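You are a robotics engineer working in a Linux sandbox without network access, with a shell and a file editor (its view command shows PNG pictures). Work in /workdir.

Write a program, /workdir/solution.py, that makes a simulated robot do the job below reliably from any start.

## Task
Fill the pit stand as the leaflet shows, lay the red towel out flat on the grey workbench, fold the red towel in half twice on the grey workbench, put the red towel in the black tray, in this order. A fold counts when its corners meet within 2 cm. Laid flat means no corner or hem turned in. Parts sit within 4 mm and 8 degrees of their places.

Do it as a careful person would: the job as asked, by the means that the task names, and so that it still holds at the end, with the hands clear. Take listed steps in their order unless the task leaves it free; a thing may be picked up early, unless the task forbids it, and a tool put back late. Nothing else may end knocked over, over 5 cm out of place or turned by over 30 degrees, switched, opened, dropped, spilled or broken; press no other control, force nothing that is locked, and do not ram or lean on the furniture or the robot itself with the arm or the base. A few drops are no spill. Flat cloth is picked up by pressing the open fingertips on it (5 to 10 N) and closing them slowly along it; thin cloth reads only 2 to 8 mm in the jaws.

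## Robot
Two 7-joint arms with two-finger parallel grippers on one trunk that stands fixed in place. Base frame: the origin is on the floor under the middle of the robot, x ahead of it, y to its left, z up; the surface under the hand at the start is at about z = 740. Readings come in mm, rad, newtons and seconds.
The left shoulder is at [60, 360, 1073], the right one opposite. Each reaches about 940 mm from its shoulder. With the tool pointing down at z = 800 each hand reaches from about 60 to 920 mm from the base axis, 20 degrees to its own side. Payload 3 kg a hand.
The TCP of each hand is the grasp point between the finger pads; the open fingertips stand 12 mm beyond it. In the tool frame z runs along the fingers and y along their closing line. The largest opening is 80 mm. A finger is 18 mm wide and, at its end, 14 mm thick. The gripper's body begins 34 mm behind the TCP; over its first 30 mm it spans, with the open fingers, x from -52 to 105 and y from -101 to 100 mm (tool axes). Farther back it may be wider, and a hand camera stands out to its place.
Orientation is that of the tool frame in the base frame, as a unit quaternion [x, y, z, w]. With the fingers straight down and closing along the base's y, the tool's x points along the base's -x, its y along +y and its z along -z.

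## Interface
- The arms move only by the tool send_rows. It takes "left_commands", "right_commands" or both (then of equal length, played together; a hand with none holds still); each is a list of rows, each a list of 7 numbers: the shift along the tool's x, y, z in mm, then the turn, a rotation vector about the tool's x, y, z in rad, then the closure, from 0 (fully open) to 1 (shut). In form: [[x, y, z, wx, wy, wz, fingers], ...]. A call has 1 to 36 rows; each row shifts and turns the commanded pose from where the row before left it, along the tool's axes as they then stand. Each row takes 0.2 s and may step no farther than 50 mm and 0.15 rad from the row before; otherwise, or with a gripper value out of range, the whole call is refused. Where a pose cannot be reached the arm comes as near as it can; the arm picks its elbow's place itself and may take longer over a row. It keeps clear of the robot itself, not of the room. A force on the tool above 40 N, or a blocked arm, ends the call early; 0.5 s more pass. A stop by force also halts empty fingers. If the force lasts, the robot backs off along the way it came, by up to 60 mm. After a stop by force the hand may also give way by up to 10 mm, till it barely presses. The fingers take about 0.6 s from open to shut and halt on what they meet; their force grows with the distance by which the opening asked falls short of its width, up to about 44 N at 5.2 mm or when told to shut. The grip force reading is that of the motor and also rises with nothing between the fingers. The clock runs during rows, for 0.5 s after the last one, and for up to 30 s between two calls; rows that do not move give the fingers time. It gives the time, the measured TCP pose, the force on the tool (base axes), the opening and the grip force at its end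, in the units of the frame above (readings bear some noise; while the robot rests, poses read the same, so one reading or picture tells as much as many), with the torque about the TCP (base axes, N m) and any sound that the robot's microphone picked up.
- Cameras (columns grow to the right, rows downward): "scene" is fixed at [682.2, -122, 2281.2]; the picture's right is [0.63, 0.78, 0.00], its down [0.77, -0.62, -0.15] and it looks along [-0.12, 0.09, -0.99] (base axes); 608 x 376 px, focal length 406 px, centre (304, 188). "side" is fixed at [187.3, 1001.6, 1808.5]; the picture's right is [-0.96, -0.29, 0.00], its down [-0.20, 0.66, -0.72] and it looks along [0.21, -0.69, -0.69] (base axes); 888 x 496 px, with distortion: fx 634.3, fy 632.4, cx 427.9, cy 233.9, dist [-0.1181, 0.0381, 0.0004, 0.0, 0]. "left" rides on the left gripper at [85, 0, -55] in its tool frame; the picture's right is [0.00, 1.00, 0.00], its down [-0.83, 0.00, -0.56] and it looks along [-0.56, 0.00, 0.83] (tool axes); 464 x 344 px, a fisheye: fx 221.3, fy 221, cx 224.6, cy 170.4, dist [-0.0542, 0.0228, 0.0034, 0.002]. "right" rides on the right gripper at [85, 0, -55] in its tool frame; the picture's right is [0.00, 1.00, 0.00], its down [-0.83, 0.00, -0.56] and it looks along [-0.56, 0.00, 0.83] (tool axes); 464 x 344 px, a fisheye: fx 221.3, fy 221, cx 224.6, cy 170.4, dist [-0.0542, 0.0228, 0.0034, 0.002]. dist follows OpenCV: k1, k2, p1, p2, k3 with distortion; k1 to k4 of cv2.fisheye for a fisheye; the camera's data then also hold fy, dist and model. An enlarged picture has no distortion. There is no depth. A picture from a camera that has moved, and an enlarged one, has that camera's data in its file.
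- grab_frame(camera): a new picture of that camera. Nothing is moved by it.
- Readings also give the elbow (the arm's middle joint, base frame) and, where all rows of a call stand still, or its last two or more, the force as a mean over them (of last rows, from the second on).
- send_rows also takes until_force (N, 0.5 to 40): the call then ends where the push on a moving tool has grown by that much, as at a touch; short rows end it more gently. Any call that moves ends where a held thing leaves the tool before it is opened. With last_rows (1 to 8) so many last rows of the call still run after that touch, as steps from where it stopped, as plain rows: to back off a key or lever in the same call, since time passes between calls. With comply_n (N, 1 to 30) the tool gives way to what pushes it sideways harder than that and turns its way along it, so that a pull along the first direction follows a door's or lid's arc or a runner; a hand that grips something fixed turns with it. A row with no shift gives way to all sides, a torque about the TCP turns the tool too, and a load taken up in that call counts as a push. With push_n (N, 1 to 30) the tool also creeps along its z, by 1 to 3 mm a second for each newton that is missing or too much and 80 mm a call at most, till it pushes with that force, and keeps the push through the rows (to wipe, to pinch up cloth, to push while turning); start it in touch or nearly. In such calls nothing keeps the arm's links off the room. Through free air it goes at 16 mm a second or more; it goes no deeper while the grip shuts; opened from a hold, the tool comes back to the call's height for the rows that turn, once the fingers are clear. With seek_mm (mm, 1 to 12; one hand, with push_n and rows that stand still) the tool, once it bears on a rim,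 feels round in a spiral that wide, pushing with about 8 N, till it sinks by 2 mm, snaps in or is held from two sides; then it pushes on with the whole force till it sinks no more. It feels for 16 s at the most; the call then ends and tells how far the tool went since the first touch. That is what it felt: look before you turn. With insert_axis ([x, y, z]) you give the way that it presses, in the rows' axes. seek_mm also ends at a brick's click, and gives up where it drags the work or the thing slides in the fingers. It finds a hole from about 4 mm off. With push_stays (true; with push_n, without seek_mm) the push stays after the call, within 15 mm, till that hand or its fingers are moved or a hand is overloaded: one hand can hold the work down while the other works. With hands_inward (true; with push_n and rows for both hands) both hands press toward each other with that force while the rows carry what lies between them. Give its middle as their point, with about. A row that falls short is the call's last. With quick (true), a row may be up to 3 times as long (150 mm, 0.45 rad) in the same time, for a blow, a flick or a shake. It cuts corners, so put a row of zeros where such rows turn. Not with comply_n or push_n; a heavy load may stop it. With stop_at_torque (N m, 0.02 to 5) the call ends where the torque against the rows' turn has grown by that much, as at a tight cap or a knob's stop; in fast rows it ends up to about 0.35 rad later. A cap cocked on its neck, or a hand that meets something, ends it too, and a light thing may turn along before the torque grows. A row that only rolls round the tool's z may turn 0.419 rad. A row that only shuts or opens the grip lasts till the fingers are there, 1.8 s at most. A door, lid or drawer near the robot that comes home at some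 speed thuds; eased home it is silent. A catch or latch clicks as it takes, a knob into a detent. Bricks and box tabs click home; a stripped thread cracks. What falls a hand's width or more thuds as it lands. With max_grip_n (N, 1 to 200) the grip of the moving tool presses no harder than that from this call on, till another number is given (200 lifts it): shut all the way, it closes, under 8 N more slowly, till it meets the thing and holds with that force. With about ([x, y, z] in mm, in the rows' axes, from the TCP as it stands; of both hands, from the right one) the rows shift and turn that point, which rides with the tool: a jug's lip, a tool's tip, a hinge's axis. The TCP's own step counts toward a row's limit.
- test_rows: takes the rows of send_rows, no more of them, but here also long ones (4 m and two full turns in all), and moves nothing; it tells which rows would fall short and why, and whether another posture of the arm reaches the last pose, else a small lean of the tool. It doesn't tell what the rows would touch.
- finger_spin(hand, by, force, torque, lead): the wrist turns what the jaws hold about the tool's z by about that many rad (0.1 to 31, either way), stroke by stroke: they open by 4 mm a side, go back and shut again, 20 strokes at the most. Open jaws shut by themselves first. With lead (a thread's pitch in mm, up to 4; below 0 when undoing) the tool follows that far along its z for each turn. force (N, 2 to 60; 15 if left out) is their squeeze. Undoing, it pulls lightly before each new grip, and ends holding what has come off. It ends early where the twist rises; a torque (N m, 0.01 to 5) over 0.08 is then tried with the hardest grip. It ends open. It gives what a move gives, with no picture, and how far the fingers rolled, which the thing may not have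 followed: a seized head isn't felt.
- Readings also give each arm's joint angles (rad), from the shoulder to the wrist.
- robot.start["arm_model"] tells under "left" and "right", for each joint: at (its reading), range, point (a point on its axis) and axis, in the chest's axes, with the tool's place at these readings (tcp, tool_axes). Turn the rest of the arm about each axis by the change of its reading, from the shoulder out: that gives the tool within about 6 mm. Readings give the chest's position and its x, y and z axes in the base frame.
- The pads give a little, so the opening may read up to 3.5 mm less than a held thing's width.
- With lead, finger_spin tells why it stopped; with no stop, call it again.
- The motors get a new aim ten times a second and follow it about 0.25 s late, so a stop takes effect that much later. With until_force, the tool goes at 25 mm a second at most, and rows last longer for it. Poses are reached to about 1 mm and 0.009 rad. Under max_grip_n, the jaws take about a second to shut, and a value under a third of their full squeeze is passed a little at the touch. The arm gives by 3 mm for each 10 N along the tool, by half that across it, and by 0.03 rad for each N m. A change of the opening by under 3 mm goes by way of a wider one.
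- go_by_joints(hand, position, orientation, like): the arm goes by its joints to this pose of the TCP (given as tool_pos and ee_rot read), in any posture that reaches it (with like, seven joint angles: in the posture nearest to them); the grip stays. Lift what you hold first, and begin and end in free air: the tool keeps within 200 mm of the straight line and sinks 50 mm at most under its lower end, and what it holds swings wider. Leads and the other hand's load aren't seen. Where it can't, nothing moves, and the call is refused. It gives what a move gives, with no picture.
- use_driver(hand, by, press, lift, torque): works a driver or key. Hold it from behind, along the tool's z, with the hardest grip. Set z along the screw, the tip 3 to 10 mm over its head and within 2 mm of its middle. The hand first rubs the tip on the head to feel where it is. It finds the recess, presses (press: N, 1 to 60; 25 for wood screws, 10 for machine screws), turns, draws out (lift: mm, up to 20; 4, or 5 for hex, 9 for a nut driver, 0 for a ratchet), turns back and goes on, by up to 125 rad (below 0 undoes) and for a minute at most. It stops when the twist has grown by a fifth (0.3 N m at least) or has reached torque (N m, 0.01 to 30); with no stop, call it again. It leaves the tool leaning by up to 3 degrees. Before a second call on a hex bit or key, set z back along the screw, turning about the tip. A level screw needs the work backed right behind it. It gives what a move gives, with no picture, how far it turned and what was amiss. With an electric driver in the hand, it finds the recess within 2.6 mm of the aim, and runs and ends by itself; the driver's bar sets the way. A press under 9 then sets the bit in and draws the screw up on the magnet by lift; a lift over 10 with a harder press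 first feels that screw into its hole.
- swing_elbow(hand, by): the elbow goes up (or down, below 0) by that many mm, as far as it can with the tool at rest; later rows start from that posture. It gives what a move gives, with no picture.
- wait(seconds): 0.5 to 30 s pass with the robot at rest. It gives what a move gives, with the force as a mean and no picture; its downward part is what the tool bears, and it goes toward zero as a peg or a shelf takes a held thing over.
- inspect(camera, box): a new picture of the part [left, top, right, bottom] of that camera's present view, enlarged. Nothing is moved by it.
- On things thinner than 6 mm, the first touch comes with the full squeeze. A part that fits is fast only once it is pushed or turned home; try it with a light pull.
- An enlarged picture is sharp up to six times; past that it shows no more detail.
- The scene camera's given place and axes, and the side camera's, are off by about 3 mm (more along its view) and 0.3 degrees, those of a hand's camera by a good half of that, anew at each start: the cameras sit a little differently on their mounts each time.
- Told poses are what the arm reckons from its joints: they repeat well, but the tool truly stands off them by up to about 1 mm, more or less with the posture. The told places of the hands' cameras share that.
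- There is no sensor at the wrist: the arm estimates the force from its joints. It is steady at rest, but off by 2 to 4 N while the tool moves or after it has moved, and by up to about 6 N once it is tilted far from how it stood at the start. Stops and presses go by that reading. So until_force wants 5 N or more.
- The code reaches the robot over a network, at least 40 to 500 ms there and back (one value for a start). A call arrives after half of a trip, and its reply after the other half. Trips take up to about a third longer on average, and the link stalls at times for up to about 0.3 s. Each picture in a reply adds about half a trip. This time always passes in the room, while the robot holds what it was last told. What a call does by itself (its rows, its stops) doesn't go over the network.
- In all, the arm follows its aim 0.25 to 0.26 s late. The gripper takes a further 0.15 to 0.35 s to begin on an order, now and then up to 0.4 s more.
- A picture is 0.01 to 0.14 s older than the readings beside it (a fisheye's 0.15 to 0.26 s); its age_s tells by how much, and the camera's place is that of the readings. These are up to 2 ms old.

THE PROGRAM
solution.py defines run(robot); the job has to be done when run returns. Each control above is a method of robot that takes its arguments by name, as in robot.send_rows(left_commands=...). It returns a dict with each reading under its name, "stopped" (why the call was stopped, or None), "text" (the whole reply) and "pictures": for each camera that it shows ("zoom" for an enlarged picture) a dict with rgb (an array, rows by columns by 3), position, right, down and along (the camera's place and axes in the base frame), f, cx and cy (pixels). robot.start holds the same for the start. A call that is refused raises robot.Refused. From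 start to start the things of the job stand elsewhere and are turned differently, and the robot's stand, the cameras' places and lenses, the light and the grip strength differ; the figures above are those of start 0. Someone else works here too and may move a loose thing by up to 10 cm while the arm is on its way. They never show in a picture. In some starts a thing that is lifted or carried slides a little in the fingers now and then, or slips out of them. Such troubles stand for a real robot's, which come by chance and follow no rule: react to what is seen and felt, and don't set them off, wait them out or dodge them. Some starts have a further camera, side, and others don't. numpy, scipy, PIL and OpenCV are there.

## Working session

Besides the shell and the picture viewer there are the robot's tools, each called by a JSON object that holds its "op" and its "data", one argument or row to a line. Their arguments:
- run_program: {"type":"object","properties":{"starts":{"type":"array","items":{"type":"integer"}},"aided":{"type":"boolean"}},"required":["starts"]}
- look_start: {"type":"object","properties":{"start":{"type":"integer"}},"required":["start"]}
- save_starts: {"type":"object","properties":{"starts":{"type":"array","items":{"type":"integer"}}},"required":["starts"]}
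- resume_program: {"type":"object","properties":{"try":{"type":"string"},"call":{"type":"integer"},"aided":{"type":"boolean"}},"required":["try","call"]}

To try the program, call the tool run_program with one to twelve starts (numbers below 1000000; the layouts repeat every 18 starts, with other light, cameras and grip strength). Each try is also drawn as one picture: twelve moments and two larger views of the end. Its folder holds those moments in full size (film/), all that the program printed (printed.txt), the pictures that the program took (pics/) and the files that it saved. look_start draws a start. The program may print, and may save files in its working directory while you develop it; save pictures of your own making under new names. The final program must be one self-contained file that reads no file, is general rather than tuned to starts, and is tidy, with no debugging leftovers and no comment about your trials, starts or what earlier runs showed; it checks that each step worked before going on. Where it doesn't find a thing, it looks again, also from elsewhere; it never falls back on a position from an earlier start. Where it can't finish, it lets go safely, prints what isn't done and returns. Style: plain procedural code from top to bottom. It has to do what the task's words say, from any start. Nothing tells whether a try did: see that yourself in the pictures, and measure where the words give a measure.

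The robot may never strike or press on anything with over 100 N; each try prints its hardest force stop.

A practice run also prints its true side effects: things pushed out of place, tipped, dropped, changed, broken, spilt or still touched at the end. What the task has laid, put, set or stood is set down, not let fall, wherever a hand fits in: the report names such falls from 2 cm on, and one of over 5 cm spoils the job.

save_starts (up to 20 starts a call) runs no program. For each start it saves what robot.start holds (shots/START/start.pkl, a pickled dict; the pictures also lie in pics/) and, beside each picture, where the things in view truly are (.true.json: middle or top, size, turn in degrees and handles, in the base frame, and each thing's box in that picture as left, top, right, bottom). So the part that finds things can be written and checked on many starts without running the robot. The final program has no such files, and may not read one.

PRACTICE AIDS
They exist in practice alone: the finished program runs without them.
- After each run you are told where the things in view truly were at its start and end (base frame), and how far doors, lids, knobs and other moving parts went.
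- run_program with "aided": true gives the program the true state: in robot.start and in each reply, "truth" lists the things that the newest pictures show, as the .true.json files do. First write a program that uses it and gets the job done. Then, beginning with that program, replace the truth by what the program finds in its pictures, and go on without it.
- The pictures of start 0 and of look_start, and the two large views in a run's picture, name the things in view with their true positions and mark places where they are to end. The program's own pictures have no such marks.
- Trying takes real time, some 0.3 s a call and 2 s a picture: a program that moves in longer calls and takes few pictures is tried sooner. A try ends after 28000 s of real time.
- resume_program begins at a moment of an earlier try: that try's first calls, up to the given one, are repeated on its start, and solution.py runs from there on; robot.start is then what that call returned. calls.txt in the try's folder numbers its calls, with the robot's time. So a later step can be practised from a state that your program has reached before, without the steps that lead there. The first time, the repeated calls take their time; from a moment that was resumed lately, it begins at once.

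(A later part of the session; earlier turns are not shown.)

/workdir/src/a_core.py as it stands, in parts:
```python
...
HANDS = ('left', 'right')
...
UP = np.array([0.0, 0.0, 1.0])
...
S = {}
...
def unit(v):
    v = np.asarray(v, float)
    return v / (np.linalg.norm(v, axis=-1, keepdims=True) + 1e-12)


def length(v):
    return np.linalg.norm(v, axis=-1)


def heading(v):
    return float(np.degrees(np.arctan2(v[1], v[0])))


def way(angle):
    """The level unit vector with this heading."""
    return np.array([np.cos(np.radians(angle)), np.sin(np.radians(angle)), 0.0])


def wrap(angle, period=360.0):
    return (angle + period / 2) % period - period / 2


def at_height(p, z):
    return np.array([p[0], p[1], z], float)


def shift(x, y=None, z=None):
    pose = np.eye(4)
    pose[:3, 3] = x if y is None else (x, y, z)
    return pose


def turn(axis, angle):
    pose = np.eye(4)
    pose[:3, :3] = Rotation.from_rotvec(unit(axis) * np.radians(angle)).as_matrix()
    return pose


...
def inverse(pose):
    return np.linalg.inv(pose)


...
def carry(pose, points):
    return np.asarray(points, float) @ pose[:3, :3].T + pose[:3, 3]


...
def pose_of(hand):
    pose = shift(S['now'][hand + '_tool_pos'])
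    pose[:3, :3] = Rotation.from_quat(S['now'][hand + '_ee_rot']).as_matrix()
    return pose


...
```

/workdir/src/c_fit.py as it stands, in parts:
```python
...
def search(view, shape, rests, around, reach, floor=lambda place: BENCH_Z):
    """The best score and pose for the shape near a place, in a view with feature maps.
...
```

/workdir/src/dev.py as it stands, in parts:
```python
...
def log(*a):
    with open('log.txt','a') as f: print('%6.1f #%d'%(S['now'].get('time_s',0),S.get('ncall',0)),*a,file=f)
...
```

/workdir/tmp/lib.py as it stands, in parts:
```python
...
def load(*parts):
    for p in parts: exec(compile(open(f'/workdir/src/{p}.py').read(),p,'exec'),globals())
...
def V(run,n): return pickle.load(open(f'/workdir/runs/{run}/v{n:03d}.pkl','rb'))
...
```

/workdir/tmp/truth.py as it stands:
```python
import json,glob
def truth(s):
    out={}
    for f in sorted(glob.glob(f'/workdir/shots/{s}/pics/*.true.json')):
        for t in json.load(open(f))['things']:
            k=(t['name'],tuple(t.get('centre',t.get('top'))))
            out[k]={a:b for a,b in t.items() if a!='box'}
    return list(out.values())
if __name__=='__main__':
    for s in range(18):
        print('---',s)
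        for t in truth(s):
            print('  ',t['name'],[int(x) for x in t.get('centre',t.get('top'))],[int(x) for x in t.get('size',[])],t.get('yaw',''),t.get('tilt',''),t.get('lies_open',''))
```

```bash
cd /workdir; (OMP_NUM_THREADS=1 timeout 3000 python3 tmp/f2.py $(seq 0 17) > tmp/f2.out 2>&1 &) ; cat tmp/lib.py; cat > tmp/t9.py <<'E'
# t9.py RUN : the four corners round fold 2, relative to the bottom corner (u: ahead, w: left)
exec(open('/workdir/tmp/lib.py').read())
import re
def tip(v,h):
    S['now']=v['now']; return carry(pose_of(h),(0,0,12))
def cor(v): return np.array([t for t in v['truth'] if t['name']=='red towel'][0]['own_corners'])
for run in sorted(glob.glob('/workdir/runs/%s*'%sys.argv[1])):
    run=os.path.basename(run); ev=[]
    for l in open(f'/workdir/runs/{run}/log.txt'):
        m=re.search(r'#\d+ view (\d+)',l)
        if m: n=int(m[1])
        m=re.search(r'TOWEL (\w+)',l)
        if m and m[1] in('seen','pinched','mid','end'): ev.append((m[1],n))
    for i,(t,n) in enumerate(ev):
        if t=='pinched' and i+3<len(ev) and ev[i+2][0]=='end':
            a,b,c,d,e=[V(run,ev[i+k][1]) for k in (-1,0,1,2,3)]; f=V(run,ev[i+4][1]) if i+4<len(ev) and ev[i+4][0]=='seen' else None
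            ca=cor(a)
            if np.ptp(ca[:,1])>150: continue
            far=np.argsort(-ca[:,0])[:2]; near=np.argsort(ca[:,0])[:2]
            o=[*far[np.argsort(ca[far,2])],*near[np.argsort(-ca[near,2])]]
            u=unit((ca[o[0]]-ca[o[3]])*(1,1,0)); M=np.array([u,np.cross(UP,u)]).T
            fmt=lambda x:' '.join('%3.0f,%3.0f'%tuple(p) for p in np.atleast_2d(x@M))
            D=lambda v:length(cor(v)[:,None,:2]-cor(v)[None,:,:2]).max()
            print(run[-2:],n,'pre',fmt(ca[o[1]]-ca[o[0]]),fmt(ca[o[2]]-ca[o[3]]),'|w %4.1f %4.1f'%(b['now']['left_width'],b['now']['right_width']),'gath %2.0f'%(((ca[o[0]]-ca[o[3]])-(cor(b)[o[0]]-tip(b,'left')))@u),'inh',fmt(cor(b)[o[2:]]-tip(b,'left')),'|tip',fmt(tip(d,'left')-cor(d)[o[0]]),'end',fmt(cor(d)[o[1:]]-cor(d)[o[0]]),'|post',fmt(cor(e)[o[1:]]-cor(e)[o[0]]),'D %.0f'%D(e),'' if f is None else '%.0f'%D(f))
E
python3 tmp/t9.py 029; python3 tmp/t9.py 028;  python3 tmp/t9.py 025
```

```text
import pickle,time,json,sys,glob,os
sys.path.insert(0,'/workdir/tmp')
from truth import truth
def load(*parts):
    for p in parts: exec(compile(open(f'/workdir/src/{p}.py').read(),p,'exec'),globals())
load('a_core','b_cam')
np.set_printoptions(precision=2,suppress=True,linewidth=200)
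def V(run,n): return pickle.load(open(f'/workdir/runs/{run}/v{n:03d}.pkl','rb'))
def rect(v,pose,xr,yr,res):
    xs=np.arange(xr[0],xr[1],res)+res/2; ys=np.arange(yr[1],yr[0],-res)-res/2
    g=np.stack(list(np.meshgrid(xs,ys))+[np.zeros((len(ys),len(xs)))],-1)
    return sample(v['rgb'],project(v,carry(pose,g)))[:,:,::-1].copy()
def grid(im,xr,yr,res,step=10):
    for x in range(int(np.ceil(xr[0]/step))*step,int(xr[1])+1,step):
        c=int((x-xr[0])/res); cv2.line(im,(c,0),(c,6),(0,255,255),1); cv2.putText(im,str(x),(c-8,18),0,.33,(0,255,255),1)
        for y in range(int(np.ceil(yr[0]/step))*step,int(yr[1])+1,step): cv2.circle(im,(c,int((yr[1]-y)/res)),1,(0,255,255),-1)
    for y in range(int(np.ceil(yr[0]/step))*step,int(yr[1])+1,step):
        r=int((yr[1]-y)/res); cv2.putText(im,str(y),(0,r+4),0,.33,(0,255,255),1)
    return im
def show(ims,cols=3,name='a'):
    h=max(i.shape[0] for i in ims); w=max(i.shape[1] for i in ims); R=np.zeros((h*((len(ims)+cols-1)//cols),w*min(cols,len(ims)),3),np.uint8)
    for k,i in enumerate(ims):
        if i.ndim==2: i=np.dstack([i]*3)
        R[k//cols*h:k//cols*h+i.shape[0],k%cols*w:k%cols*w+i.shape[1]]=i
    cv2.imwrite(f'/workdir/tmp/{name}.png',R)
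load('c_fit')
RUNS=['014_start18']+[os.path.basename(r) for r in sorted(glob.glob('/workdir/runs/015*'))]
class Rb: Refused=KeyError
def begin(run):
    r=Rb(); r.start=pickle.load(open(f'/workdir/runs/{run}/start.pkl','rb')); prepare(r); read_cameras(); return truth(int(run.split('start')[1])%18)
def draw(im,v,shape,pose,col=(0,255,255),k=1):
    for u in project(v,outline(v,shape,pose)[0]): cv2.circle(im,tuple((((u+.5)*k-.5)*16).astype(int)),6,col,-1,cv2.LINE_AA,4)
    return im
def bgr(v,k=1): return cv2.resize(v['rgb'][:,:,::-1],None,fx=k,fy=k,interpolation=cv2.INTER_AREA if k<1 else cv2.INTER_CUBIC)
os.system('rm -f /workdir/tmp/a.png')
load('d_scene')

def whole(r):
    a,b=V(r,1),V(r,9); v=dict(a); v['rgb']=np.hstack([a['rgb'][:,:720],b['rgb'][50:,250:]]); return v

def true_scene(s):
    r=Rb(); r.start=pickle.load(open(f'/workdir/shots/{s}/start.pkl','rb')); prepare(r); read_cameras(); T=truth(s); list_parts()
    b=np.array([t for t in T if t['name']=='grey workbench'][0]['top'])
    note('bench','bench',shift(b)); note('board','board',shift(b+[-140,250,0])@turn(UP,90))
    lf=[t for t in T if 'leaflet' in t['name']] or [{'centre':b+[160,160,0],'yaw':-90}]
    note('leaflet','leaflet',shift(at_height(lf[0]['centre'],740))@turn(UP,lf[0]['yaw'])@shift(0,-96.5,0))
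    t=[t for t in T if t['name']=='pit stand'][0]; note('stand','stand',shift(at_height(t['centre'],740))@turn(UP,t['yaw']))
    t=[t for t in T if t['name']=='towel tray'][0]; note('tray','tray',shift(at_height(t['top'],740))@turn(UP,t['yaw']))
    left=list(T)
    for p in S['parts']:
        t=[t for t in left if p['kind'] in t['name'] and (p['colour'] in t['name'] or p['kind']=='battery')][0]; left.remove(t)
        R=turn(UP,t['yaw'])
        if t['tilt']>45: R=R@(turn([1,0,0],-90) if t['centre'][2]>750 else turn([0,1,0],90))
        note(p['name'],p['kind'],shift(t['centre'])@R@shift(-middle_of(SHAPES[p['kind']])))
    return T
def put_arm(hand,q):
    P=tool_poses(hand,np.array([q]))[0]; S['now'].update({hand+'_joint angles':list(q),hand+'_tool_pos':P[:3,3],hand+'_ee_rot':Rotation.from_matrix(P[:3,:3]).as_quat()})
def fake_park(hand):
    place = shoulder(hand) + {'left': (130, 330, -60), 'right': (330, 20, -40)}[hand]
    put_arm(hand,ways_to_do(hand,[{'poses':[pointing_down(place,heading(place-shoulder(hand))+180)],'cost':0}],80)[0]['joints'][0])
load('e_stand'); log=lambda *a:None
def cal_from_start():
    global look
    old=look; look=lambda h,p: dict(present_view(h),camera=h)
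    for h in HANDS: calibrate(h)
    look=old
def VC(run,n):
    v=V(run,n); S['now'].update(v['now']); return dict(v,pose=camera_pose(v)@shift(S['drift'][v['camera']])) if 'along' in v else v
def fake_look(h,pts):
    w=present_view(h); eye=place_of(w['pose']); v=dict(camera=h,pose=frame(eye,w['pose'][:3,1],np.mean(pts,0)-eye),f=300.,cx=232.,cy=232.)
    v['rgb']=sample(w['rgb'],project(w,eye+100*rays(v,np.dstack(np.meshgrid(np.arange(464),np.arange(464)))))); return v
def cal_from_start():
    global look
    old=look; look=fake_look
    for h in HANDS: calibrate(h)
    look=old
def VV(run,n):
    v=V(run,n); S['now'].update(v['now']); return v
def true_stand(v):
    t=[t for t in v['truth'] if t['name']=='pit stand'][0]; return shift(at_height(t['centre'],740))@turn(UP,t['yaw'])
50 45 pre   6, -6   9, -4 |w  6.8 12.9 gath 28 inh  -2,  8  -4,  6 |tip -49,-19 end   4, -6 -48,-11 -50,-14 |post   4, -6 -16, -4 -28, -2 D 32 37
54 67 pre   2,-12   8, -2 |w  7.4 12.9 gath 31 inh  -4, 12  -2, 14 |tip -48,-22 end   3,-11 -48,-11 -49, -9 |post   3, -8  -7,-10 -17, -6 D 20 32
55 73 pre   6,-11   8, -6 |w  6.3 12.8 gath 31 inh  -5, 11  -3,  9 |tip -43,-26 end   7,-10 -44,-16 -44,-18 |post   7, -8  -8, -8 -24,-11 D 31 29
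60 52 pre   2, -6   2,-10 |w  5.9  7.0 gath 26 inh  -3, 10  -3,  8 |tip -50,-23 end   2, -7 -51,-14 -51,-15 |post   3, -7 -14, -8 -28, -5 D 31 34
61 47 pre   2, -7  10, -3 |w  6.8 13.3 gath 28 inh  -2, 19  -2, 11 |tip -52,-19 end   2, -8 -52,  0 -54, -8 |post   2, -8 -17, -2 -29, -3 D 31 33
62 58 pre   2, -6   8, -7 |w  4.3 13.8 gath 21 inh  -2,  7  -0, 10 |tip -56,-15 end   3, -5 -56, -9 -55, -5 |post   2, -6 -37, -6 -51,  2 D 54 51
63 50 pre   1, -4   6, -7 |w  5.5  7.0 gath 27 inh  -3,  7  -3, 11 |tip -50,-21 end   1, -5 -51,-13 -52, -9 |post   1, -5 -17, -7 -35, -6 D 36 42
64 56 pre   6, -5  10,-11 |w 12.8  6.0 gath 34 inh  -4, 11  -5, 12 |tip -51,-23 end   6, -7 -52,-14 -53,-12 |post   6, -6   7,-15  -2, -7 D 17 27
67 67 pre  12, -7  11, -3 |w  6.8 12.7 gath 35 inh  -3,  5  -1, 16 |tip -44,-23 end   8, -5 -45,-19 -45, -8 |post   8, -4  -2, -7 -14, -5 D 22 24
38 48 pre  -4,-21  10, 26 |w  6.1 12.1 gath 31 inh  -3, 18 -30, -5 |tip -46,-14 end  -5,-21 -48,  4 -149,-111 |post  -5,-21  -3,  5 -148,-110 D 186 188
39 42 pre  -8,-28 -11,-31 |w  3.2  8.6 gath 20 inh -29,-22   0, 12 |tip -44,-18 end  -8,-28 -126,-117 -44, -5 |post  -8,-28 -127,-117  -3, -4 D 172 168
40 77 pre   3, 22   7, 24 |w 11.9 11.6 gath 29 inh  -6, 21  -6, -5 |tip -40,  3 end   3, 23 -45, 24 -46, -2 |post   3, 24   7, 25 -10, -1 D 31 30
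41 54 pre  -1, 27   1, 20 |w  5.3  6.6 gath 25 inh  -6, 17 -21, -3 |tip -44,  3 end  -1, 26 -46, 20 -170,-115 |post   0, 26   6, 13 -170,-116 D 222 398
41 91 pre   2,  1   5,  6 |w  9.9 12.2 gath 30 inh  -7, 18  -3, 15 |tip -41,-20 end  -0,  2 -45, -2 -44, -5 |post   2,  3  28, -1  11, -6 D 28 349
41 141 pre   3, 21   3, 26 |w  4.8  5.4 gath 30 inh   1, 16 -26,-14 |tip -42,  3 end   1, 23 -42, 20 -146,-98 |post   1, 23  -2, 25 -140,-99 D 187 343
41 221 pre  -8, 35  -7, 28 |w  4.8  2.7 gath 12 inh  -1, 17 -13,-10 |tip -55, 17 end -11, 35 -56, 34 -62, -1 |post -11, 36 -19, 42 -46,  9 D 47 401
41 253 pre   3,  5   7,  2 |w 13.6  4.1 gath 29 inh  -7, 20  -3, 18 |tip -38,-17 end   2,  5 -44,  2 -45, -1 |post   3,  7   7,  7 -14, -3 D 23 13
50 80 pre   3, 25   8, 33 |w  2.9 12.4 gath 26 inh  -1, 12 -24,-16 |tip -40,  9 end   4, 25 -40, 22 -108,-29 |post   4, 25   7, 22  -8, -6 D 33 296
63 67 pre   5, 17   6, 32 |w  4.8 13.3 gath 32 inh  -0, 21 -30,-12 |tip -37, -3 end   4, 17 -38, 18 -96,-26 |post   5, 16   8, 18 -11, -7 D 32 36
```

```bash
cd /workdir; cat > tmp/t10.py <<'E'
# t10.py RUN : corners before / after the transfer in the towel's own frame
exec(open('/workdir/tmp/lib.py').read()); load('f_cloth','g_towel')
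import re
def T(v): return [t for t in v['truth'] if t['name']=='red towel'][0]
def cor(v): return np.array(T(v)['own_corners'])
for run in sorted(glob.glob('/workdir/runs/%s*'%sys.argv[1])):
    run=os.path.basename(run); ev=[]
    for l in open(f'/workdir/runs/{run}/log.txt'):
        m=re.search(r'#\d+ view (\d+)',l)
        if m: n=int(m[1])
        m=re.search(r'TOWEL (\w+)',l)
        if m and m[1] in('seen','held'): ev.append((m[1],n))
    for i,(t,n) in enumerate(ev):
        if t=='held' and i+1<len(ev):
            a,b,c=[V(run,ev[i+k][1]) for k in (-1,0,1)]
            o=np.argsort(cor(a)[:,2]); out=[]
            for v in (a,b,c):
                k=cor(v)[o]; d=heading(k.mean(0)-T(v)['centre']); u=way(d-45); M=np.array([u,np.cross(UP,u),UP]).T
                out.append('%3.0f z%.0f '%(d,k[0,2]-740)+' '.join('%3.0f,%3.0f,%2.0f'%tuple(p) for p in (k[1:]-k[0])@M)+' D%.0f'%length(k[:,None,:2]-k[None,:,:2]).max())
            tr=[t for t in c['truth'] if t['name']=='towel tray'][0]; P=shift(at_height(tr['top'],740))@turn(UP,wrap(tr['yaw'],90))
            print(run[-2:],ev[i+1][1],' | '.join(out),'w',b['now']['left_width'],b['now']['right_width'],'ctr',carry(inverse(P),T(c)['centre'])[:2].round(),'max',carry(inverse(P),cor(c))[:,:2].max(0).round())
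print(T(c))
E
python3 tmp/t10.py 029; python3 tmp/t10.py 025 | head -n -1; python3 tmp/ts.py 029 | cut -c1-260
```

```text
50 57  47 z5   4, -6, 6 -16, -3,10 -28, -1,20 D32 |  46 z6   4, -6, 6 -16, -3, 9 -29, -1,19 D33 |  49 z8   1,-11, 6 -19, -9,10 -35, -3,21 D37 w 25.5 13.4 ctr [4. 9.] max [90. 88.]
54 79  46 z3   3, -8,10  -7,-10,15 -17, -6,28 D20 |  47 z3   3, -8,11  -7,-10,15 -18, -7,28 D21 |  49 z7  -2,-13,13 -11,-23,14 -25,-19,27 D32 w 27.3 14.4 ctr [-9. -7.] max [67. 82.]
55 85  51 z3   6, -9, 8  -9, -7,13 -25, -8,18 D31 |  51 z3   5, -9, 8  -9, -8,13 -25, -8,18 D30 |  47 z7   2,-14, 8  -9,-18,12 -25,-15,17 D29 w 26.0 13.2 ctr [10.  3.] max [95. 83.]
60 64  40 z3   3, -7, 6 -14, -7,12 -28, -3,20 D31 |  39 z3   2, -7, 6 -14, -8,12 -28, -4,20 D30 |  46 z8   1,-15, 5 -15,-19,11 -31,-13,18 D34 w 25.5 15.4 ctr [-0.  9.] max [81. 97.]
61 61  54 z3   1, -8, 7 -17, -0,10 -29,  0,24 D31 |  55 z3   2, -8, 7 -18, -3,11 -31, -5,25 D33 |  50 z33  -0, -6,-6 -12,-15,-9 -30,-13,-1 D33 w 26.9 12.2 ctr [ 4. 18.] max [ 72. 104.]
62 70  47 z3 -37, -4,14   2, -6,14 -51,  5,21 D54 |  47 z3 -37, -5,13   2, -5,14 -49,  3,22 D51 |  51 z7 -38,-16,12  -1,-13,14 -50, -8,22 D51 w 23.8 18.9 ctr [6. 7.] max [98. 90.]
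63 62  50 z4   1, -5, 6 -18, -6,11 -35, -3,21 D36 |  48 z4   1, -5, 6 -17, -6,11 -36, -4,21 D37 |  48 z15   4,-17,-1 -14,-34, 5 -32,-26,13 D42 w 25.2 8.9 ctr [ 8. 15.] max [ 94. 104.]
64 68  49 z3   7, -5, 3   8,-15,11  -1, -7,19 D17 |  51 z3   6, -6, 4   9,-15,12  -6, -9,19 D17 |  53 z9   3,-15, 4   3,-27,11 -13,-19,17 D27 w 27.5 13.5 ctr [-14.  -7.] max [62. 81.]
67 81  46 z6   8, -4, 5  -2, -7,13 -14, -5,24 D22 |  43 z6   8, -5, 5  -2, -8,13 -15, -8,24 D23 |  35 z14   2,-14, 6  -3,-18,10 -19,-14,17 D24 w 26.2 10.0 ctr [11.  1.] max [100.  69.]
{'name': 'red towel', 'centre': [400.0, -388.0, 757.0], 'corners': [[315.0, -446.0, 766.0], [473.0, -467.0, 748.0], [489.0, -320.0, 754.0], [334.0, -305.0, 751.0]], 'top_z': 782.0, 'own_corners': [[489.0, -334.0, 760.0], [483.0, -337.0, 764.0], [468.0, -331.0, 771.0], [489.0, -320.0, 754.0]], 'lies_open': 0.28}
38 59  50 z3   6, 21, 0   3, 26,13 -147,-83,31 D186 |  49 z3   5, 21, 0   3, 25, 7 -132,-83,29 D173 |  55 z7   4, 18, 0   3, 21, 7 -148,-92,34 D188 w 26.3 16.2 ctr [-5. -3.] max [70. 90.]
39 53  50 z3  11, 27, 0   8, 23,11 -128,-74,28 D172 |  50 z3  12, 27, 0   8, 23,11 -129,-72,16 D172 |  41 z7  12, 20, 0  11, 15,11 -128,-74,26 D168 w 23.0 13.3 ctr [ -5. -10.] max [82. 71.]
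40 88  46 z3   3, 24, 4   7, 25,10 -10, -1,25 D31 |  47 z3   4, 23, 4   8, 25,10 -10, -1,24 D31 |  43 z7   2, 20, 7   5, 19,13 -16, -2,24 D30 w 32.0 15.0 ctr [-15. -23.] max [64. 61.]
63 78  48 z3   5, 16, 0   8, 19,11 -10, -7,19 D32 |  50 z3   4, 16, 1   8, 18,11 -11, -9,18 D33 |  47 z7   5, 10, 5   8,  4,16 -13,-22,18 D36 w 24.8 13.3 ctr [-12. -17.] max [69. 65.]
50 | v17 0.34 slid | v20 0.34 drag | v23 0.70 spread1 | v28 0.99 300x322/6 FOLD | v39 0.52 d8,10 308x160/7 FOLD | v51 0.27 D32 156x162/8 PUT | v57 0.27 D37 166x167/11 slid 
    v60 0.28 D39 166x167/11 DONE@498.3
54 | v26 0.38 slid | v29 0.38 drag | v32 0.83 drag | v35 0.55 spread1 | v40 0.91 310x302/19 spread1 | v45 0.89 spread1 | v50 1.00 319x298/5 FOLD | v61 0.52 d8,12 323x150/9 FOLD 
    v73 0.26 D20 156x152/10 PUT | v79 0.28 D32 170x170/20 slid | v82 0.28 D33 172x168/19 DONE@600.7
55 | v37 0.39 slid | v40 0.39 drag | v43 0.84 drag | v46 0.60 spread1 | v51 0.96 316x298/14 spread1 | v56 0.99 302x319/11 FOLD | v67 0.53 d10,13 305x159/8 FOLD 
    v79 0.27 D31 152x161/9 PUT | v85 0.28 D29 160x177/16 DONE@585.0
60 | v24 0.36 slid | v27 0.36 drag | v30 0.75 spread1 | v35 1.00 299x318/9 FOLD | v46 0.52 d6,10 303x160/8 FOLD | v58 0.27 D31 151x162/8 PUT | v64 0.28 D34 160x168/10 slid 
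    v67 0.28 D33 161x170/9 DONE@423.6
61 | v19 0.35 slid | v22 0.35 drag | v25 0.83 spread1 | v30 1.00 307x318/9 FOLD | v41 0.52 d7,10 305x161/7 FOLD | v53 0.27 D31 159x161/7 PUT | v61 0.29 D33 132x156/23 slid 
    v66 0.29 D31 149x162/24 DONE@475.3
62 | v19 0.38 slid | v22 0.38 drag | v25 0.78 drag | v28 0.83 drag | v31 0.59 d66,210 spread1 | v36 0.90 spread1 | v41 1.00 323x299/7 FOLD | v52 0.52 d6,11 322x151/6 FOLD 
    v64 0.28 D54 173x154/10 PUT | v70 0.29 D51 180x157/10 slid | v73 0.29 D51 180x159/9 DONE@586.0
63 | v19 0.37 slid | v22 0.37 drag !181.1 stopped in row 4 (right hand): the held thing left the tool; the comma! | v25 0.37 drag | v28 0.83 spread1 | v33 1.00 302x320/6 FOLD 
    v44 0.53 d4,9 302x159/4 FOLD | v56 0.28 D36 156x160/6 PUT | v62 0.30 D42 168x188/24 slid | v65 0.30 D41 168x188/23 DONE@453.2
64 | v31 0.37 slid | v34 0.37 spread1 | v39 0.99 298x321/8 FOLD | v50 0.52 d8,15 306x161/9 FOLD | v62 0.27 D17 151x161/9 PUT !456.5 stopped (right hand): the force on the tool passed its limit at 40 N (! 
    v68 0.28 D27 157x179/18 slid | v72 0.28 D27 160x187/20 DONE@486.6
67 | v31 0.33 drag | v34 0.70 drag | v37 0.79 drag | v40 0.54 spread1 | v45 0.80 spread1 | v50 1.00 320x301/5 FOLD | v61 0.52 d11,14 330x150/8 FOLD | v73 0.27 D22 161x153/9 PUT 
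    v81 0.28 D24 163x187/24 drag | v84 0.29 D115 drag | v87 0.34 spread1 !649.2 stopped in row 6 (right hand): the force on the tool passed its limit ! 
    v90 0.34 spread1 !679.9 the towel is no longer where it was! | v95 0.33 spread1 | v101 0.92 spread1 if r.get('time_s',0)>PAR.get('cap',1e9): raise TimeoutError
69 | v11 0.37 slid | v14 0.37 drag | v17 0.81 drag | v20 0.91 drag | v23 0.51 drag | v26 0.38 drag | v29 0.42 drag | v32 0.37 drag !333.6 go_by_joints was refused: it found no way there; nothing moved! 
    v33 0.37 drag !358.2 go_by_joints was refused: it found no way there; nothing moved! | v34 0.37 drag !378.8 go_by_joints was refused: it found no way there; nothing moved! 
    v35 0.37 drag !401.4 go_by_joints was refused: it found no way there; nothing moved! | v36 0.37 drag !422.6 go_by_joints was refused: it found no way there; nothing moved! 
    v37 0.37 drag !446.1 go_by_joints was refused: it found no way there; nothing moved! | v38 0.37 drag !453.8 the left arm has no clear way! | v39 0.37 drag !473.3 go_by_joints was refused: it found no way there; nothing moved!
71 | v17 0.38 slid | v20 0.38 drag | v23 0.92 drag | v26 0.54 drag | v29 0.44 drag | v32 0.39 drag !357.6 go_by_joints was refused: it found no way there; nothing moved! 
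    v33 0.39 drag !384.4 go_by_joints was refused: it found no way there; nothing moved! | v34 0.39 drag !412.7 go_by_joints was refused: it found no way there; nothing moved! 
    v35 0.39 drag !439.4 the towel is no longer where it was! | v38 0.39 drag !463.6 go_by_joints was refused: it found no way there; nothing moved! | v39 0.39 drag !487.8 the towel is no longer where it was! 
    v42 0.39 drag !509.4 go_by_joints was refused: it found no way there; nothing moved! | v43 0.39 drag !535.5 go_by_joints was refused: it found no way there; nothing moved!
```

```bash
cd /workdir; cat tmp/tv.py; grep -n "view\|TOWEL" runs/029_start50/log.txt | sed -n '/view 45/,/view 57/p' | cut -c1-80; grep -h "pinched \[" runs/029_start{50,54,55,60,61,62,63,64,67}/log.txt | sed 's/np.float64//g' | cut -c1-150 | awk 'NR<70' | grep -v "^$" | python3 -c "
import sys,re
for l in sys.stdin: print(re.sub(r'(\d+\.\d)\d+',r'\1',l.strip()))" | grep "left.*right" | head -50
```

```text
# tv.py size cols run:n ...
exec(open('/workdir/tmp/lib.py').read())
W=int(sys.argv[1]); ims=[]
for a in sys.argv[3:]:
    if ':' in a: run,a=a.split(':'); run=os.path.basename(glob.glob('/workdir/runs/%s*'%run.replace('_','_start'))[0])
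    v=V(run,int(a)); im=bgr(v)
    if 'along' not in v:
        m=patches(coloured(balanced(v),'towel')>.5)[0]; c=(m.min(0)+m.max(0))/2; w=int(np.ptp(m,axis=0).max()+50); im=cv2.getRectSubPix(im,(w,w),tuple(map(float,c)))
    k=W/max(im.shape[:2]); im=cv2.resize(im,None,fx=k,fy=k,interpolation=cv2.INTER_AREA); im=cv2.convertScaleAbs(im,alpha=1.35); cv2.putText(im,run[-2:]+':'+a,(3,14),0,.5,(0,255,255),1); ims.append(im)
show(ims,int(sys.argv[2]))
126: 378.7 #195 view 45 left
127: 378.7 #195 TOWEL pinched 0.49 top 769.0 [[604, 94, 747], [609, 88, 753], [3
128: 381.7 #197 view 46 left
129: 381.7 #197 TOWEL early 0.38 top 848.0 [[603, 94, 747], [607, 88, 753], [397
130: 385.2 #199 view 47 left
132: 385.2 #200 view 48 right
134: 385.2 #201 view 49 left
135: 385.2 #201 TOWEL mid 0.28 top 802.0 [[603, 94, 747], [607, 88, 753], [544, 
136: 388.2 #203 view 50 left
137: 388.2 #203 TOWEL end 0.27 top 787.0 [[613, 94, 746], [617, 88, 752], [565, 
139: 417.9 #219 view 51 scene
140: 417.9 #219 TOWEL seen 0.27 top 777.0 [[613, 94, 745], [617, 88, 751], [597,
142: 427.3 #223 view 52 right
143: 427.3 #223 TOWEL top 0.27 top 777.0 [[613, 94, 745], [617, 88, 751], [597, 
146: 437.6 #228 view 53 right
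148: 439.9 #230 view 54 right
151: 446.3 #232 view 55 right
152: 446.3 #232 TOWEL held 0.26 top 779.0 [[607, 82, 746], [611, 76, 752], [591,
153: 451.4 #234 view 56 right
154: 451.4 #234 TOWEL at rim 0.24 top 816.0 [[589, -86, 745], [594, -91, 751], [
157: 478.3 #242 view 57 right
250.8 #123 pinched [('left', (90, 16), (756.3), 5.3), ('right', (-90, -16), (756.7), 6.7)]
318.1 #154 pinched [('left', (90, 0), (754.8), 5.5), ('right', (-90, -8), (755.8), 4.5)]
378.7 #194 pinched [('left', (-90, 22), (758.9), 6.8), ('right', (90, 8), (756.8), 12.9)]
291.5 #196 pinched [('left', (90, 0), (759.7), 4.7), ('right', (-90, 22), (756.9), 5.1)]
350.9 #230 pinched [('left', (90, 0), (757.6), 5.5), ('right', (90, -16), (757.4), 3.1)]
405.8 #264 pinched [('left', (90, 0), (756.3), 7.0), ('right', (-90, -16), (756.1), 8.2)]
461.4 #301 pinched [('left', (90, -8), (755.6), 5.1), ('right', (-90, 0), (755.2), 5.9)]
514.8 #344 pinched [('left', (-90, 16), (758.4), 7.4), ('right', (90, 22), (757.9), 12.9)]
336.0 #215 pinched [('left', (90, 0), (759.5), 12.7), ('right', (-90, 0), (755.9), 5.6)]
391.3 #251 pinched [('left', (90, 8), (755.3), 5.0), ('right', (-90, 8), (756.2), 7.3)]
454.9 #291 pinched [('left', (90, -8), (755.9), 5.8), ('right', (-90, 0), (755.7), 5.5)]
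517.0 #336 pinched [('left', (-90, 16), (757.9), 6.3), ('right', (90, 22), (758.9), 12.8)]
232.8 #134 pinched [('left', (90, 0), (755.2), 4.9), ('right', (-90, 0), (756.7), 5.6)]
283.2 #163 pinched [('left', (90, -8), (755.7), 5.2), ('right', (-90, 0), (755.7), 4.2)]
330.6 #200 pinched [('left', (-90, 16), (758.9), 5.9), ('right', (90, 16), (758.0), 7.0)]
238.6 #129 pinched [('left', (90, 8), (756.9), 7.1), ('right', (-90, -8), (755.5), 5.1)]
297.7 #160 pinched [('left', (90, -8), (755.6), 5.1), ('right', (-90, 0), (755.3), 4.1)]
363.1 #200 pinched [('left', (-90, 8), (758.2), 6.8), ('right', (90, 22), (758.3), 13.3)]
298.0 #180 pinched [('left', (90, 0), (760.3), 12.4), ('right', (-90, 0), (754.5), 5.4)]
361.4 #213 pinched [('left', (90, 0), (755.8), 8.4), ('right', (-90, 0), (755.1), 3.5)]
420.5 #247 pinched [('left', (-90, 8), (755.7), 7.3), ('right', (-90, 0), (754.3), 9.7)]
487.9 #291 pinched [('left', (-90, 22), (758.6), 4.3), ('right', (90, 16), (757.2), 13.8)]
247.9 #153 pinched [('left', (90, 0), (754.8), 6.7), ('right', (-90, 0), (755.5), 6.7)]
302.6 #185 pinched [('left', (90, -8), (755.4), 5.5), ('right', (90, 0), (755.6), 5.5)]
352.3 #225 pinched [('left', (-90, 22), (759.8), 5.5), ('right', (90, 8), (758.3), 7.0)]
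248.9 #160 pinched [('left', (90, 0), (755.0), 6.2), ('right', (-90, 16), (756.3), 5.5)]
307.4 #197 pinched [('left', (90, -8), (755.5), 5.0), ('right', (-90, 0), (754.9), 4.5)]
373.4 #245 pinched [('left', (-90, 8), (757.2), 12.8), ('right', (90, 22), (757.6), 6.0)]
336.0 #198 pinched [('left', (90, 8), (756.1), 7.8), ('right', (-90, -16), (756.3), 5.4)]
386.6 #232 pinched [('left', (-90, 0), (754.3), 5.4), ('right', (90, -16), (757.8), 5.7)]
439.3 #267 pinched [('left', (-90, 0), (754.5), 6.2), ('right', (-90, 0), (755.0), 7.8)]
493.6 #311 pinched [('left', (-90, 16), (757.6), 6.8), ('right', (90, 22), (758.1), 12.7)]
721.9 #488 pinched [('left', (90, 16), (756.6), 5.4), ('right', (-90, 16), (762.6), 5.1)]
790.2 #531 pinched [('left', (90, 0), (754.8), 6.5), ('right', (-90, 0), (754.6), 5.4)]
```

```bash
cd /workdir; python3 tmp/tv.py 340 4 029_50:45 49 50 52 029_62:58 62 63 65 029_64:56 60 61 63; cat tmp/f2.out
```

```text
 0 |5 l>l 0/0 |5 l>l 285/0 |5 l>l 330/0 |7 l>l 0/12 |5 l>l 180/0 |8 r>l 180/0 8 |9 l>r 180/0 6 |8 r>l 180/0 8 |6 l>r 180/0 6 |5 r>l 180/0 8 23s
 1 |4 l>l 240/0 |4 l>l 60/0 |4 l>l 0/0 |6 l>l 180/0 |5 l>l 0/0 |6 r>l 180/0 6 |11 l>r 180/-12 6 |6 r>l 180/0 6 |7 r>l 0/-12 7 |5 r>l 180/0 7 23s
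 2 |4 l>l 180/0 |4 l>l 255/0 |4 l>l 165/0 |6 l>l 0/0 |4 l>l 180/0 |13 l>r 180/0 10 |11 l>r 180/0 7 |6 r>l 180/0 7 |7 l>r 180/0 6 |7 l>r 180/0 6 20s
 3 |6 l>l 285/-12 |7 l>l 135/12 |7 l>l 225/12 |9 l>l 180/-34 |6 r>r 0/0 |15 r>l 0/-25 9 |17 l>r 180/0 14 |12 r>l 180/0 12 |9 l>r 180/0 8 |8 l>r 180/0 7 17s
 4 |4 l>l 45/0 |5 l>l 165/0 |5 l>l 180/0 |6 l>l 180/0 |5 l>l 0/0 |8 r>l 180/0 8 |8 l>r 180/0 6 |8 r>l 180/0 8 |7 l>r 180/0 6 |6 r>l 180/0 8 24s
 5 |7 l>l 330/-12 |7 l>l 90/12 |7 l>l 135/12 |7 l>l 0/12 |5 l>l 180/0 |10 r>l 180/0 10 |11 l>r 180/0 8 |10 l>r 180/0 7 |7 l>r 180/0 6 |7 l>r 180/0 6 22s
 6 |5 l>l 180/0 |7 l>l 255/0 |6 l>l 0/0 |7 l>l 0/12 |7 r>r 180/0 |9 r>l 180/0 8 |4 l>N orange driver for hole 7/0 [[515.0, 0.0], 170] |11 r>l 180/0 11 |11 l>r 180/-12 8 |7 l>r 180/0 6 18s
 7 |5 l>l 0/0 |5 l>l 270/0 |4 l>l 0/0 |7 l>l 0/0 |5 l>l 0/0 |9 r>l 180/0 8 |8 l>r 180/0 6 |7 r>l 180/0 8 |7 l>r 180/0 6 |7 r>l 0/-12 8 25s
 8 |4 l>l 270/0 |4 l>l 300/0 |4 l>l 30/0 |6 l>l 180/0 |6 l>l 180/0 |4 l>N purple driver for hole 6/0 [[485.0, 30.0], 122] |4 l>N orange driver for hole 7/0 [[485.0, 30.0], 122] |9 r>l 180/12 6 |11 l>r 180/0 8 |7 l>r 180/0 6 17s
 9 |5 l>l 105/0 |6 l>l 75/0 |6 l>l 120/0 |11 r>r 180/0 |1 l>N black battery for hole 5/None [[515.0, 0.0], 153] |10 r>l 0/0 12 |10 l>r 180/0 7 |11 l>r 180/-12 7 |9 l>r 180/-12 6 |8 r>l 0/0 13 18s
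10 |6 l>l 300/-12 |7 l>l 0/12 |6 l>l 90/0 |7 l>l 180/12 |5 l>l 180/0 |11 l>r 180/0 8 |10 l>r 180/0 7 |9 l>r 180/0 6 |7 l>r 180/0 6 |7 l>r 180/0 6 23s
11 |4 l>l 315/0 |4 l>l 0/0 |4 l>l 0/0 |6 l>l 0/0 |4 l>l 0/0 |9 r>l 0/-12 8 |11 l>r 180/-12 6 |7 r>l 180/0 8 |8 r>l 0/-12 9 |8 r>l 0/-12 9 21s
12 |4 l>l 0/0 |4 l>l 90/0 |5 l>l 75/0 |6 l>l 180/12 |7 r>l 180/12 7 |8 l>r 180/0 5 |10 l>r 180/0 7 |6 r>l 180/0 6 |10 l>r 180/0 8 |8 r>l 0/-12 7 26s
13 |5 l>l 45/0 |6 l>l 255/0 |5 l>l 120/0 |7 l>l 180/12 |6 l>l 180/0 |10 r>l 0/0 12 |11 l>r 180/-12 7 |8 l>r 180/0 5 |9 r>l 0/0 13 |8 r>l 0/0 12 20s
14 |9 l>l 165/-34 |6 l>l 180/0 |6 l>l 330/0 |7 l>l 0/12 |5 l>l 0/0 |15 l>r 0/0 14 |14 l>r 180/-12 9 |11 r>l 0/0 13 |10 l>r 180/-12 7 |9 r>l 0/0 13 18s
15 |6 l>l 180/0 |5 l>l 225/0 |1 l>N black battery for hole 4/None [[495.0, 480.0], 75] |7 l>l 180/-24 |6 l>l 0/0 |9 r>l 180/-12 8 |7 r>l 180/0 8 |7 r>l 180/0 7 |5 r>l 180/0 8 |8 r>l 0/0 12 23s
16 |4 l>l 345/0 |5 l>l 0/0 |5 l>l 30/0 |8 l>r 180/0 7 |1 l>N black battery for hole 5/None [[515.0, 0.0], 120] |8 r>l 180/0 8 |9 l>r 180/0 6 |8 r>l 180/0 8 |7 l>r 180/0 6 |6 r>l 180/0 8 26s
17 |5 l>l 165/0 |6 l>l 165/0 |7 r>r 45/0 |9 r>r 180/12 |7 r>r 0/0 |5 r>l 180/0 6 |6 r>l 180/0 7 |6 r>l 180/0 7 |5 r>l 180/0 8 |6 r>l 180/0 8 24s
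```

View /workdir/tmp/a.png

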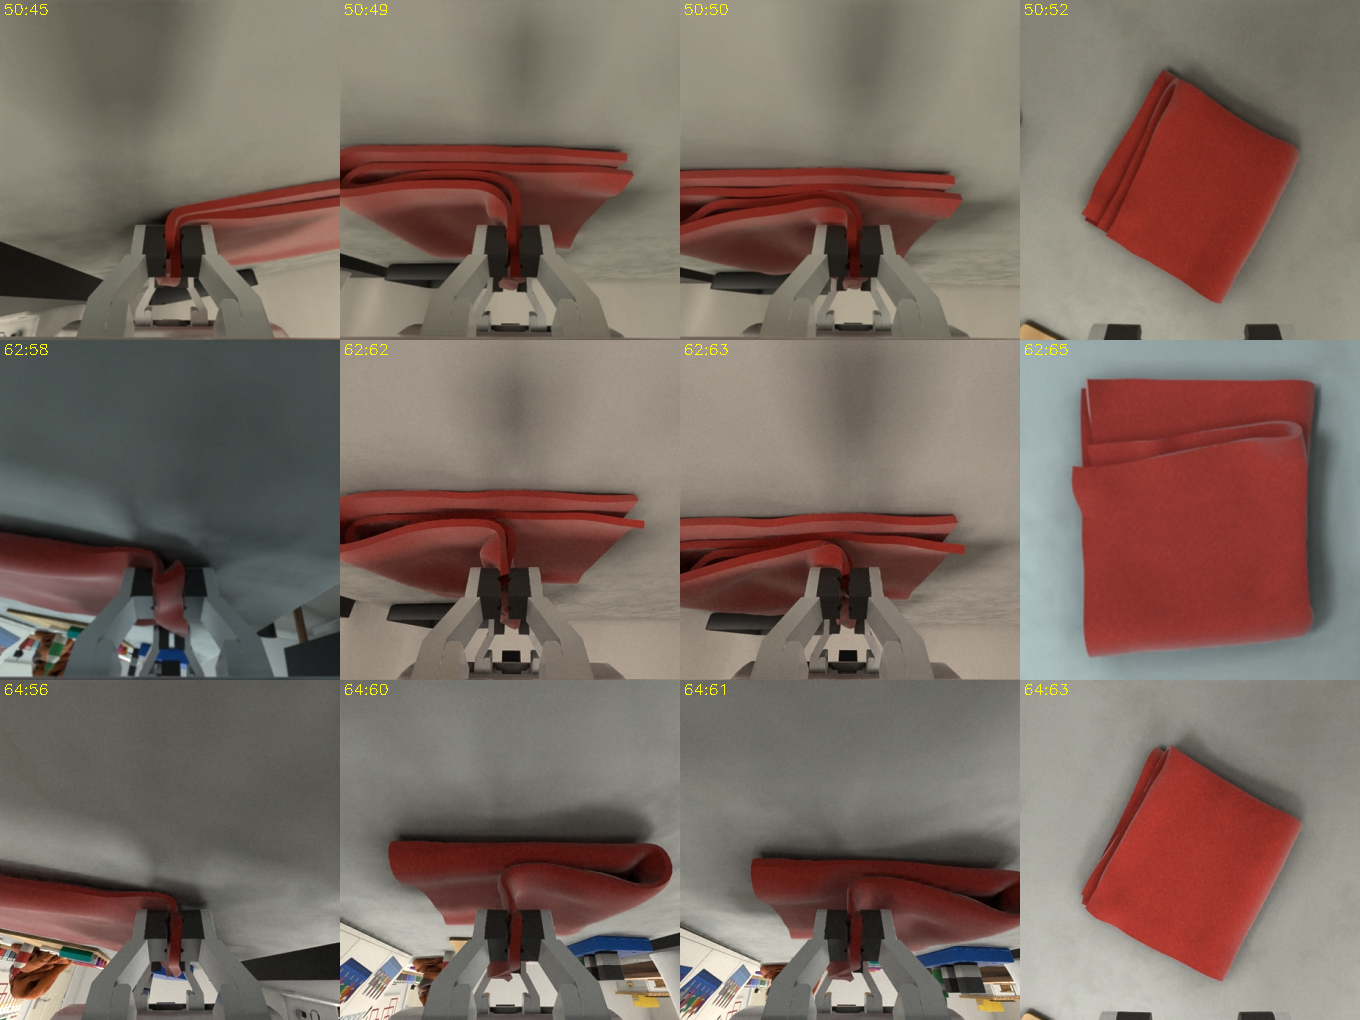

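```bash
cd /workdir; python3 - <<'E'
s=open('tmp/t9.py').read()
i=s.index("            print(run[-2:]")
s=s[:i]+'''            def loc(v):
                S['now']=v['now']; return ' '.join('%3.0f,%3.0f,%3.0f'%tuple(p) for p in carry(inverse(pose_of('left')),cor(v)[o[2:]])-(0,0,12))
            def un(k): return ((cor(e)[o[k]]-cor(e)[o[0]])-(tip(d,'left')-cor(d)[o[0]]))@u
            print(run[-2:],'z0',ca[o[2:],2]-740,'w',[v['now']['left_width'] for v in (b,c,d)],'|',loc(b),'|',loc(d),'| tipz %.0f'%(tip(d,'left')[2]-740),'unr %.0f %.0f'%(un(2),un(3)),'Amove %.0f %.0f %.0f'%tuple((cor(y)[o[0]]-cor(x)[o[0]])@u for x,y in ((b,c),(c,d),(d,e))))
'''
open('tmp/t11.py','w').write(s)
E
python3 tmp/t11.py 029
```

```text
50 z0 [24.  8.] w [6.8, 5.4, 5.5] |  -0,  1,-23   1, -2,-15 |   0,  1,-23  -0, -1,-15 | tipz 26 unr 33 21 Amove -1 10 0
54 z0 [13. 11.] w [7.4, 7.0, 7.0] |   5, -1,-25  13, -2, -7 |   5, -0,-26  12, -1, -7 | tipz 26 unr 41 31 Amove -3 10 1
55 z0 [24.  7.] w [6.3, 5.7, 5.7] |   3, -1,-27   6, -2,-12 |   3, -2,-26   6, -2,-11 | tipz 27 unr 35 19 Amove -1 5 0
60 z0 [28. 17.] w [5.9, 5.6, 5.6] |   3,  0,-25   5, -1,-13 |   3, -1,-24   5, -2,-13 | tipz 26 unr 36 22 Amove 0 10 0
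61 z0 [22.  3.] w [6.8, 6.5, 6.5] |  17,  0,-16  11, -2, -0 |  17,  0,-16  12, -2, -0 | tipz 26 unr 35 23 Amove -1 9 0
62 z0 [18.  3.] w [4.3, 3.5, 3.8] |   4, -1, -8   8,  0, -6 |   3, -0, -9   9,  0, -6 | tipz 26 unr 19 4 Amove -1 13 -0
63 z0 [23.  7.] w [5.5, 5.2, 5.2] |  -2,  0,-24   6, -2,-15 |  -1, -1,-24   6, -2,-15 | tipz 27 unr 33 15 Amove -0 13 0
64 z0 [24. 11.] w [12.8, 7.0, 7.0] |   7, -1,-23  11, -5, -6 |   6, -1,-24  11, -2, -5 | tipz 27 unr 59 50 Amove 1 17 1
67 z0 [20.  3.] w [6.8, 5.9, 5.9] |  -1, -0,-20  16, -2, -2 |  -1, -0,-20  16, -1, -3 | tipz 26 unr 42 30 Amove 0 11 1
```

```bash
cd /workdir; python3 - <<'E'
s=open('tmp/t9.py').read()
i=s.index("            print(run[-2:]")
s=s[:i]+'''            L=(ca[o[0]]-ca[o[3]])@u; g=L-(cor(b)[o[0]]-tip(b,'left'))@u; gr=L-(cor(b)[o[0]]-tip(b,'right'))@u
            m=(tip(c,'left')-cor(c)[o[0]])@u; mr=(tip(c,'right')-cor(c)[o[0]])@u; B=(cor(e)[o[3]]-cor(e)[o[0]])@u; B2=(cor(e)[o[2]]-cor(e)[o[0]])@u
            print(run[-2:],'L %.0f g %.0f gr %.0f mid %.0f %.0f z %.0f  B %.0f B2 %.0f  res %.0f %.0f'%(L,g,gr,m,mr,tip(c,'left')[2]-740,B,B2,B-g-m,B2-g-m),[v['now'][h+'_width'] for v in (b,c) for h in HANDS])
'''
open('tmp/t11.py','w').write(s)
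E
python3 tmp/t11.py 029; for s in 50 54 55 60 61 62 63 64 67; do echo $s $(grep -B4 "TOWEL mid 0.[23]" runs/029_start$s/log.txt | grep corner | cut -d' ' -f5-); done
```

```text
50 L 295 g 28 gr 27 mid -60 -63 z 42  B -28 B2 -16  res 3 15 [6.8, 12.9, 5.4, 12.9]
54 L 314 g 31 gr 30 mid -58 -60 z 45  B -17 B2 -7  res 10 19 [7.4, 12.9, 7.0, 12.9]
55 L 295 g 31 gr 33 mid -57 -59 z 41  B -24 B2 -8  res 2 18 [6.3, 12.8, 5.7, 12.6]
60 L 289 g 26 gr 19 mid -66 -69 z 42  B -28 B2 -14  res 13 26 [5.9, 7.0, 5.6, 6.6]
61 L 296 g 28 gr 34 mid -66 -60 z 41  B -29 B2 -17  res 9 21 [6.8, 13.3, 6.5, 12.9]
62 L 316 g 21 gr 23 mid -75 -72 z 43  B -51 B2 -37  res 3 17 [4.3, 13.8, 3.5, 13.2]
63 L 297 g 27 gr 26 mid -65 -68 z 43  B -35 B2 -17  res 3 21 [5.5, 7.0, 5.2, 6.3]
64 L 294 g 34 gr 32 mid -57 -60 z 42  B -2 B2 7  res 21 30 [12.8, 6.0, 7.0, 6.0]
67 L 316 g 35 gr 37 mid -54 -59 z 45  B -14 B2 -2  res 6 18 [6.8, 12.7, 5.9, 12.4]
50 left [-4 0 0] misfit 0.022 right [-1 -1 0] misfit 0.006
54 left [-7 8 0] misfit 0.030 right [1 6 0] misfit 0.010
55 left [-7 5 0] misfit 0.035 right [5 2 0] misfit 0.020
60 left [2 0 0] misfit 0.003 right [6 0 0] misfit 0.021
61 left [-3 5 0] misfit 0.012 right [2 2 0] misfit 0.019
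62 left [ 3 -5 0] misfit 0.025 right [ 2 -5 0] misfit 0.005
63 left [4 1 0] misfit 0.020 right [ 5 -1 0] misfit 0.007
64 left [-4 5 0] misfit 0.017 right [-2 3 0] misfit 0.012
67 left [-9 8 0] misfit 0.021 right [1 6 0] misfit 0.013
```

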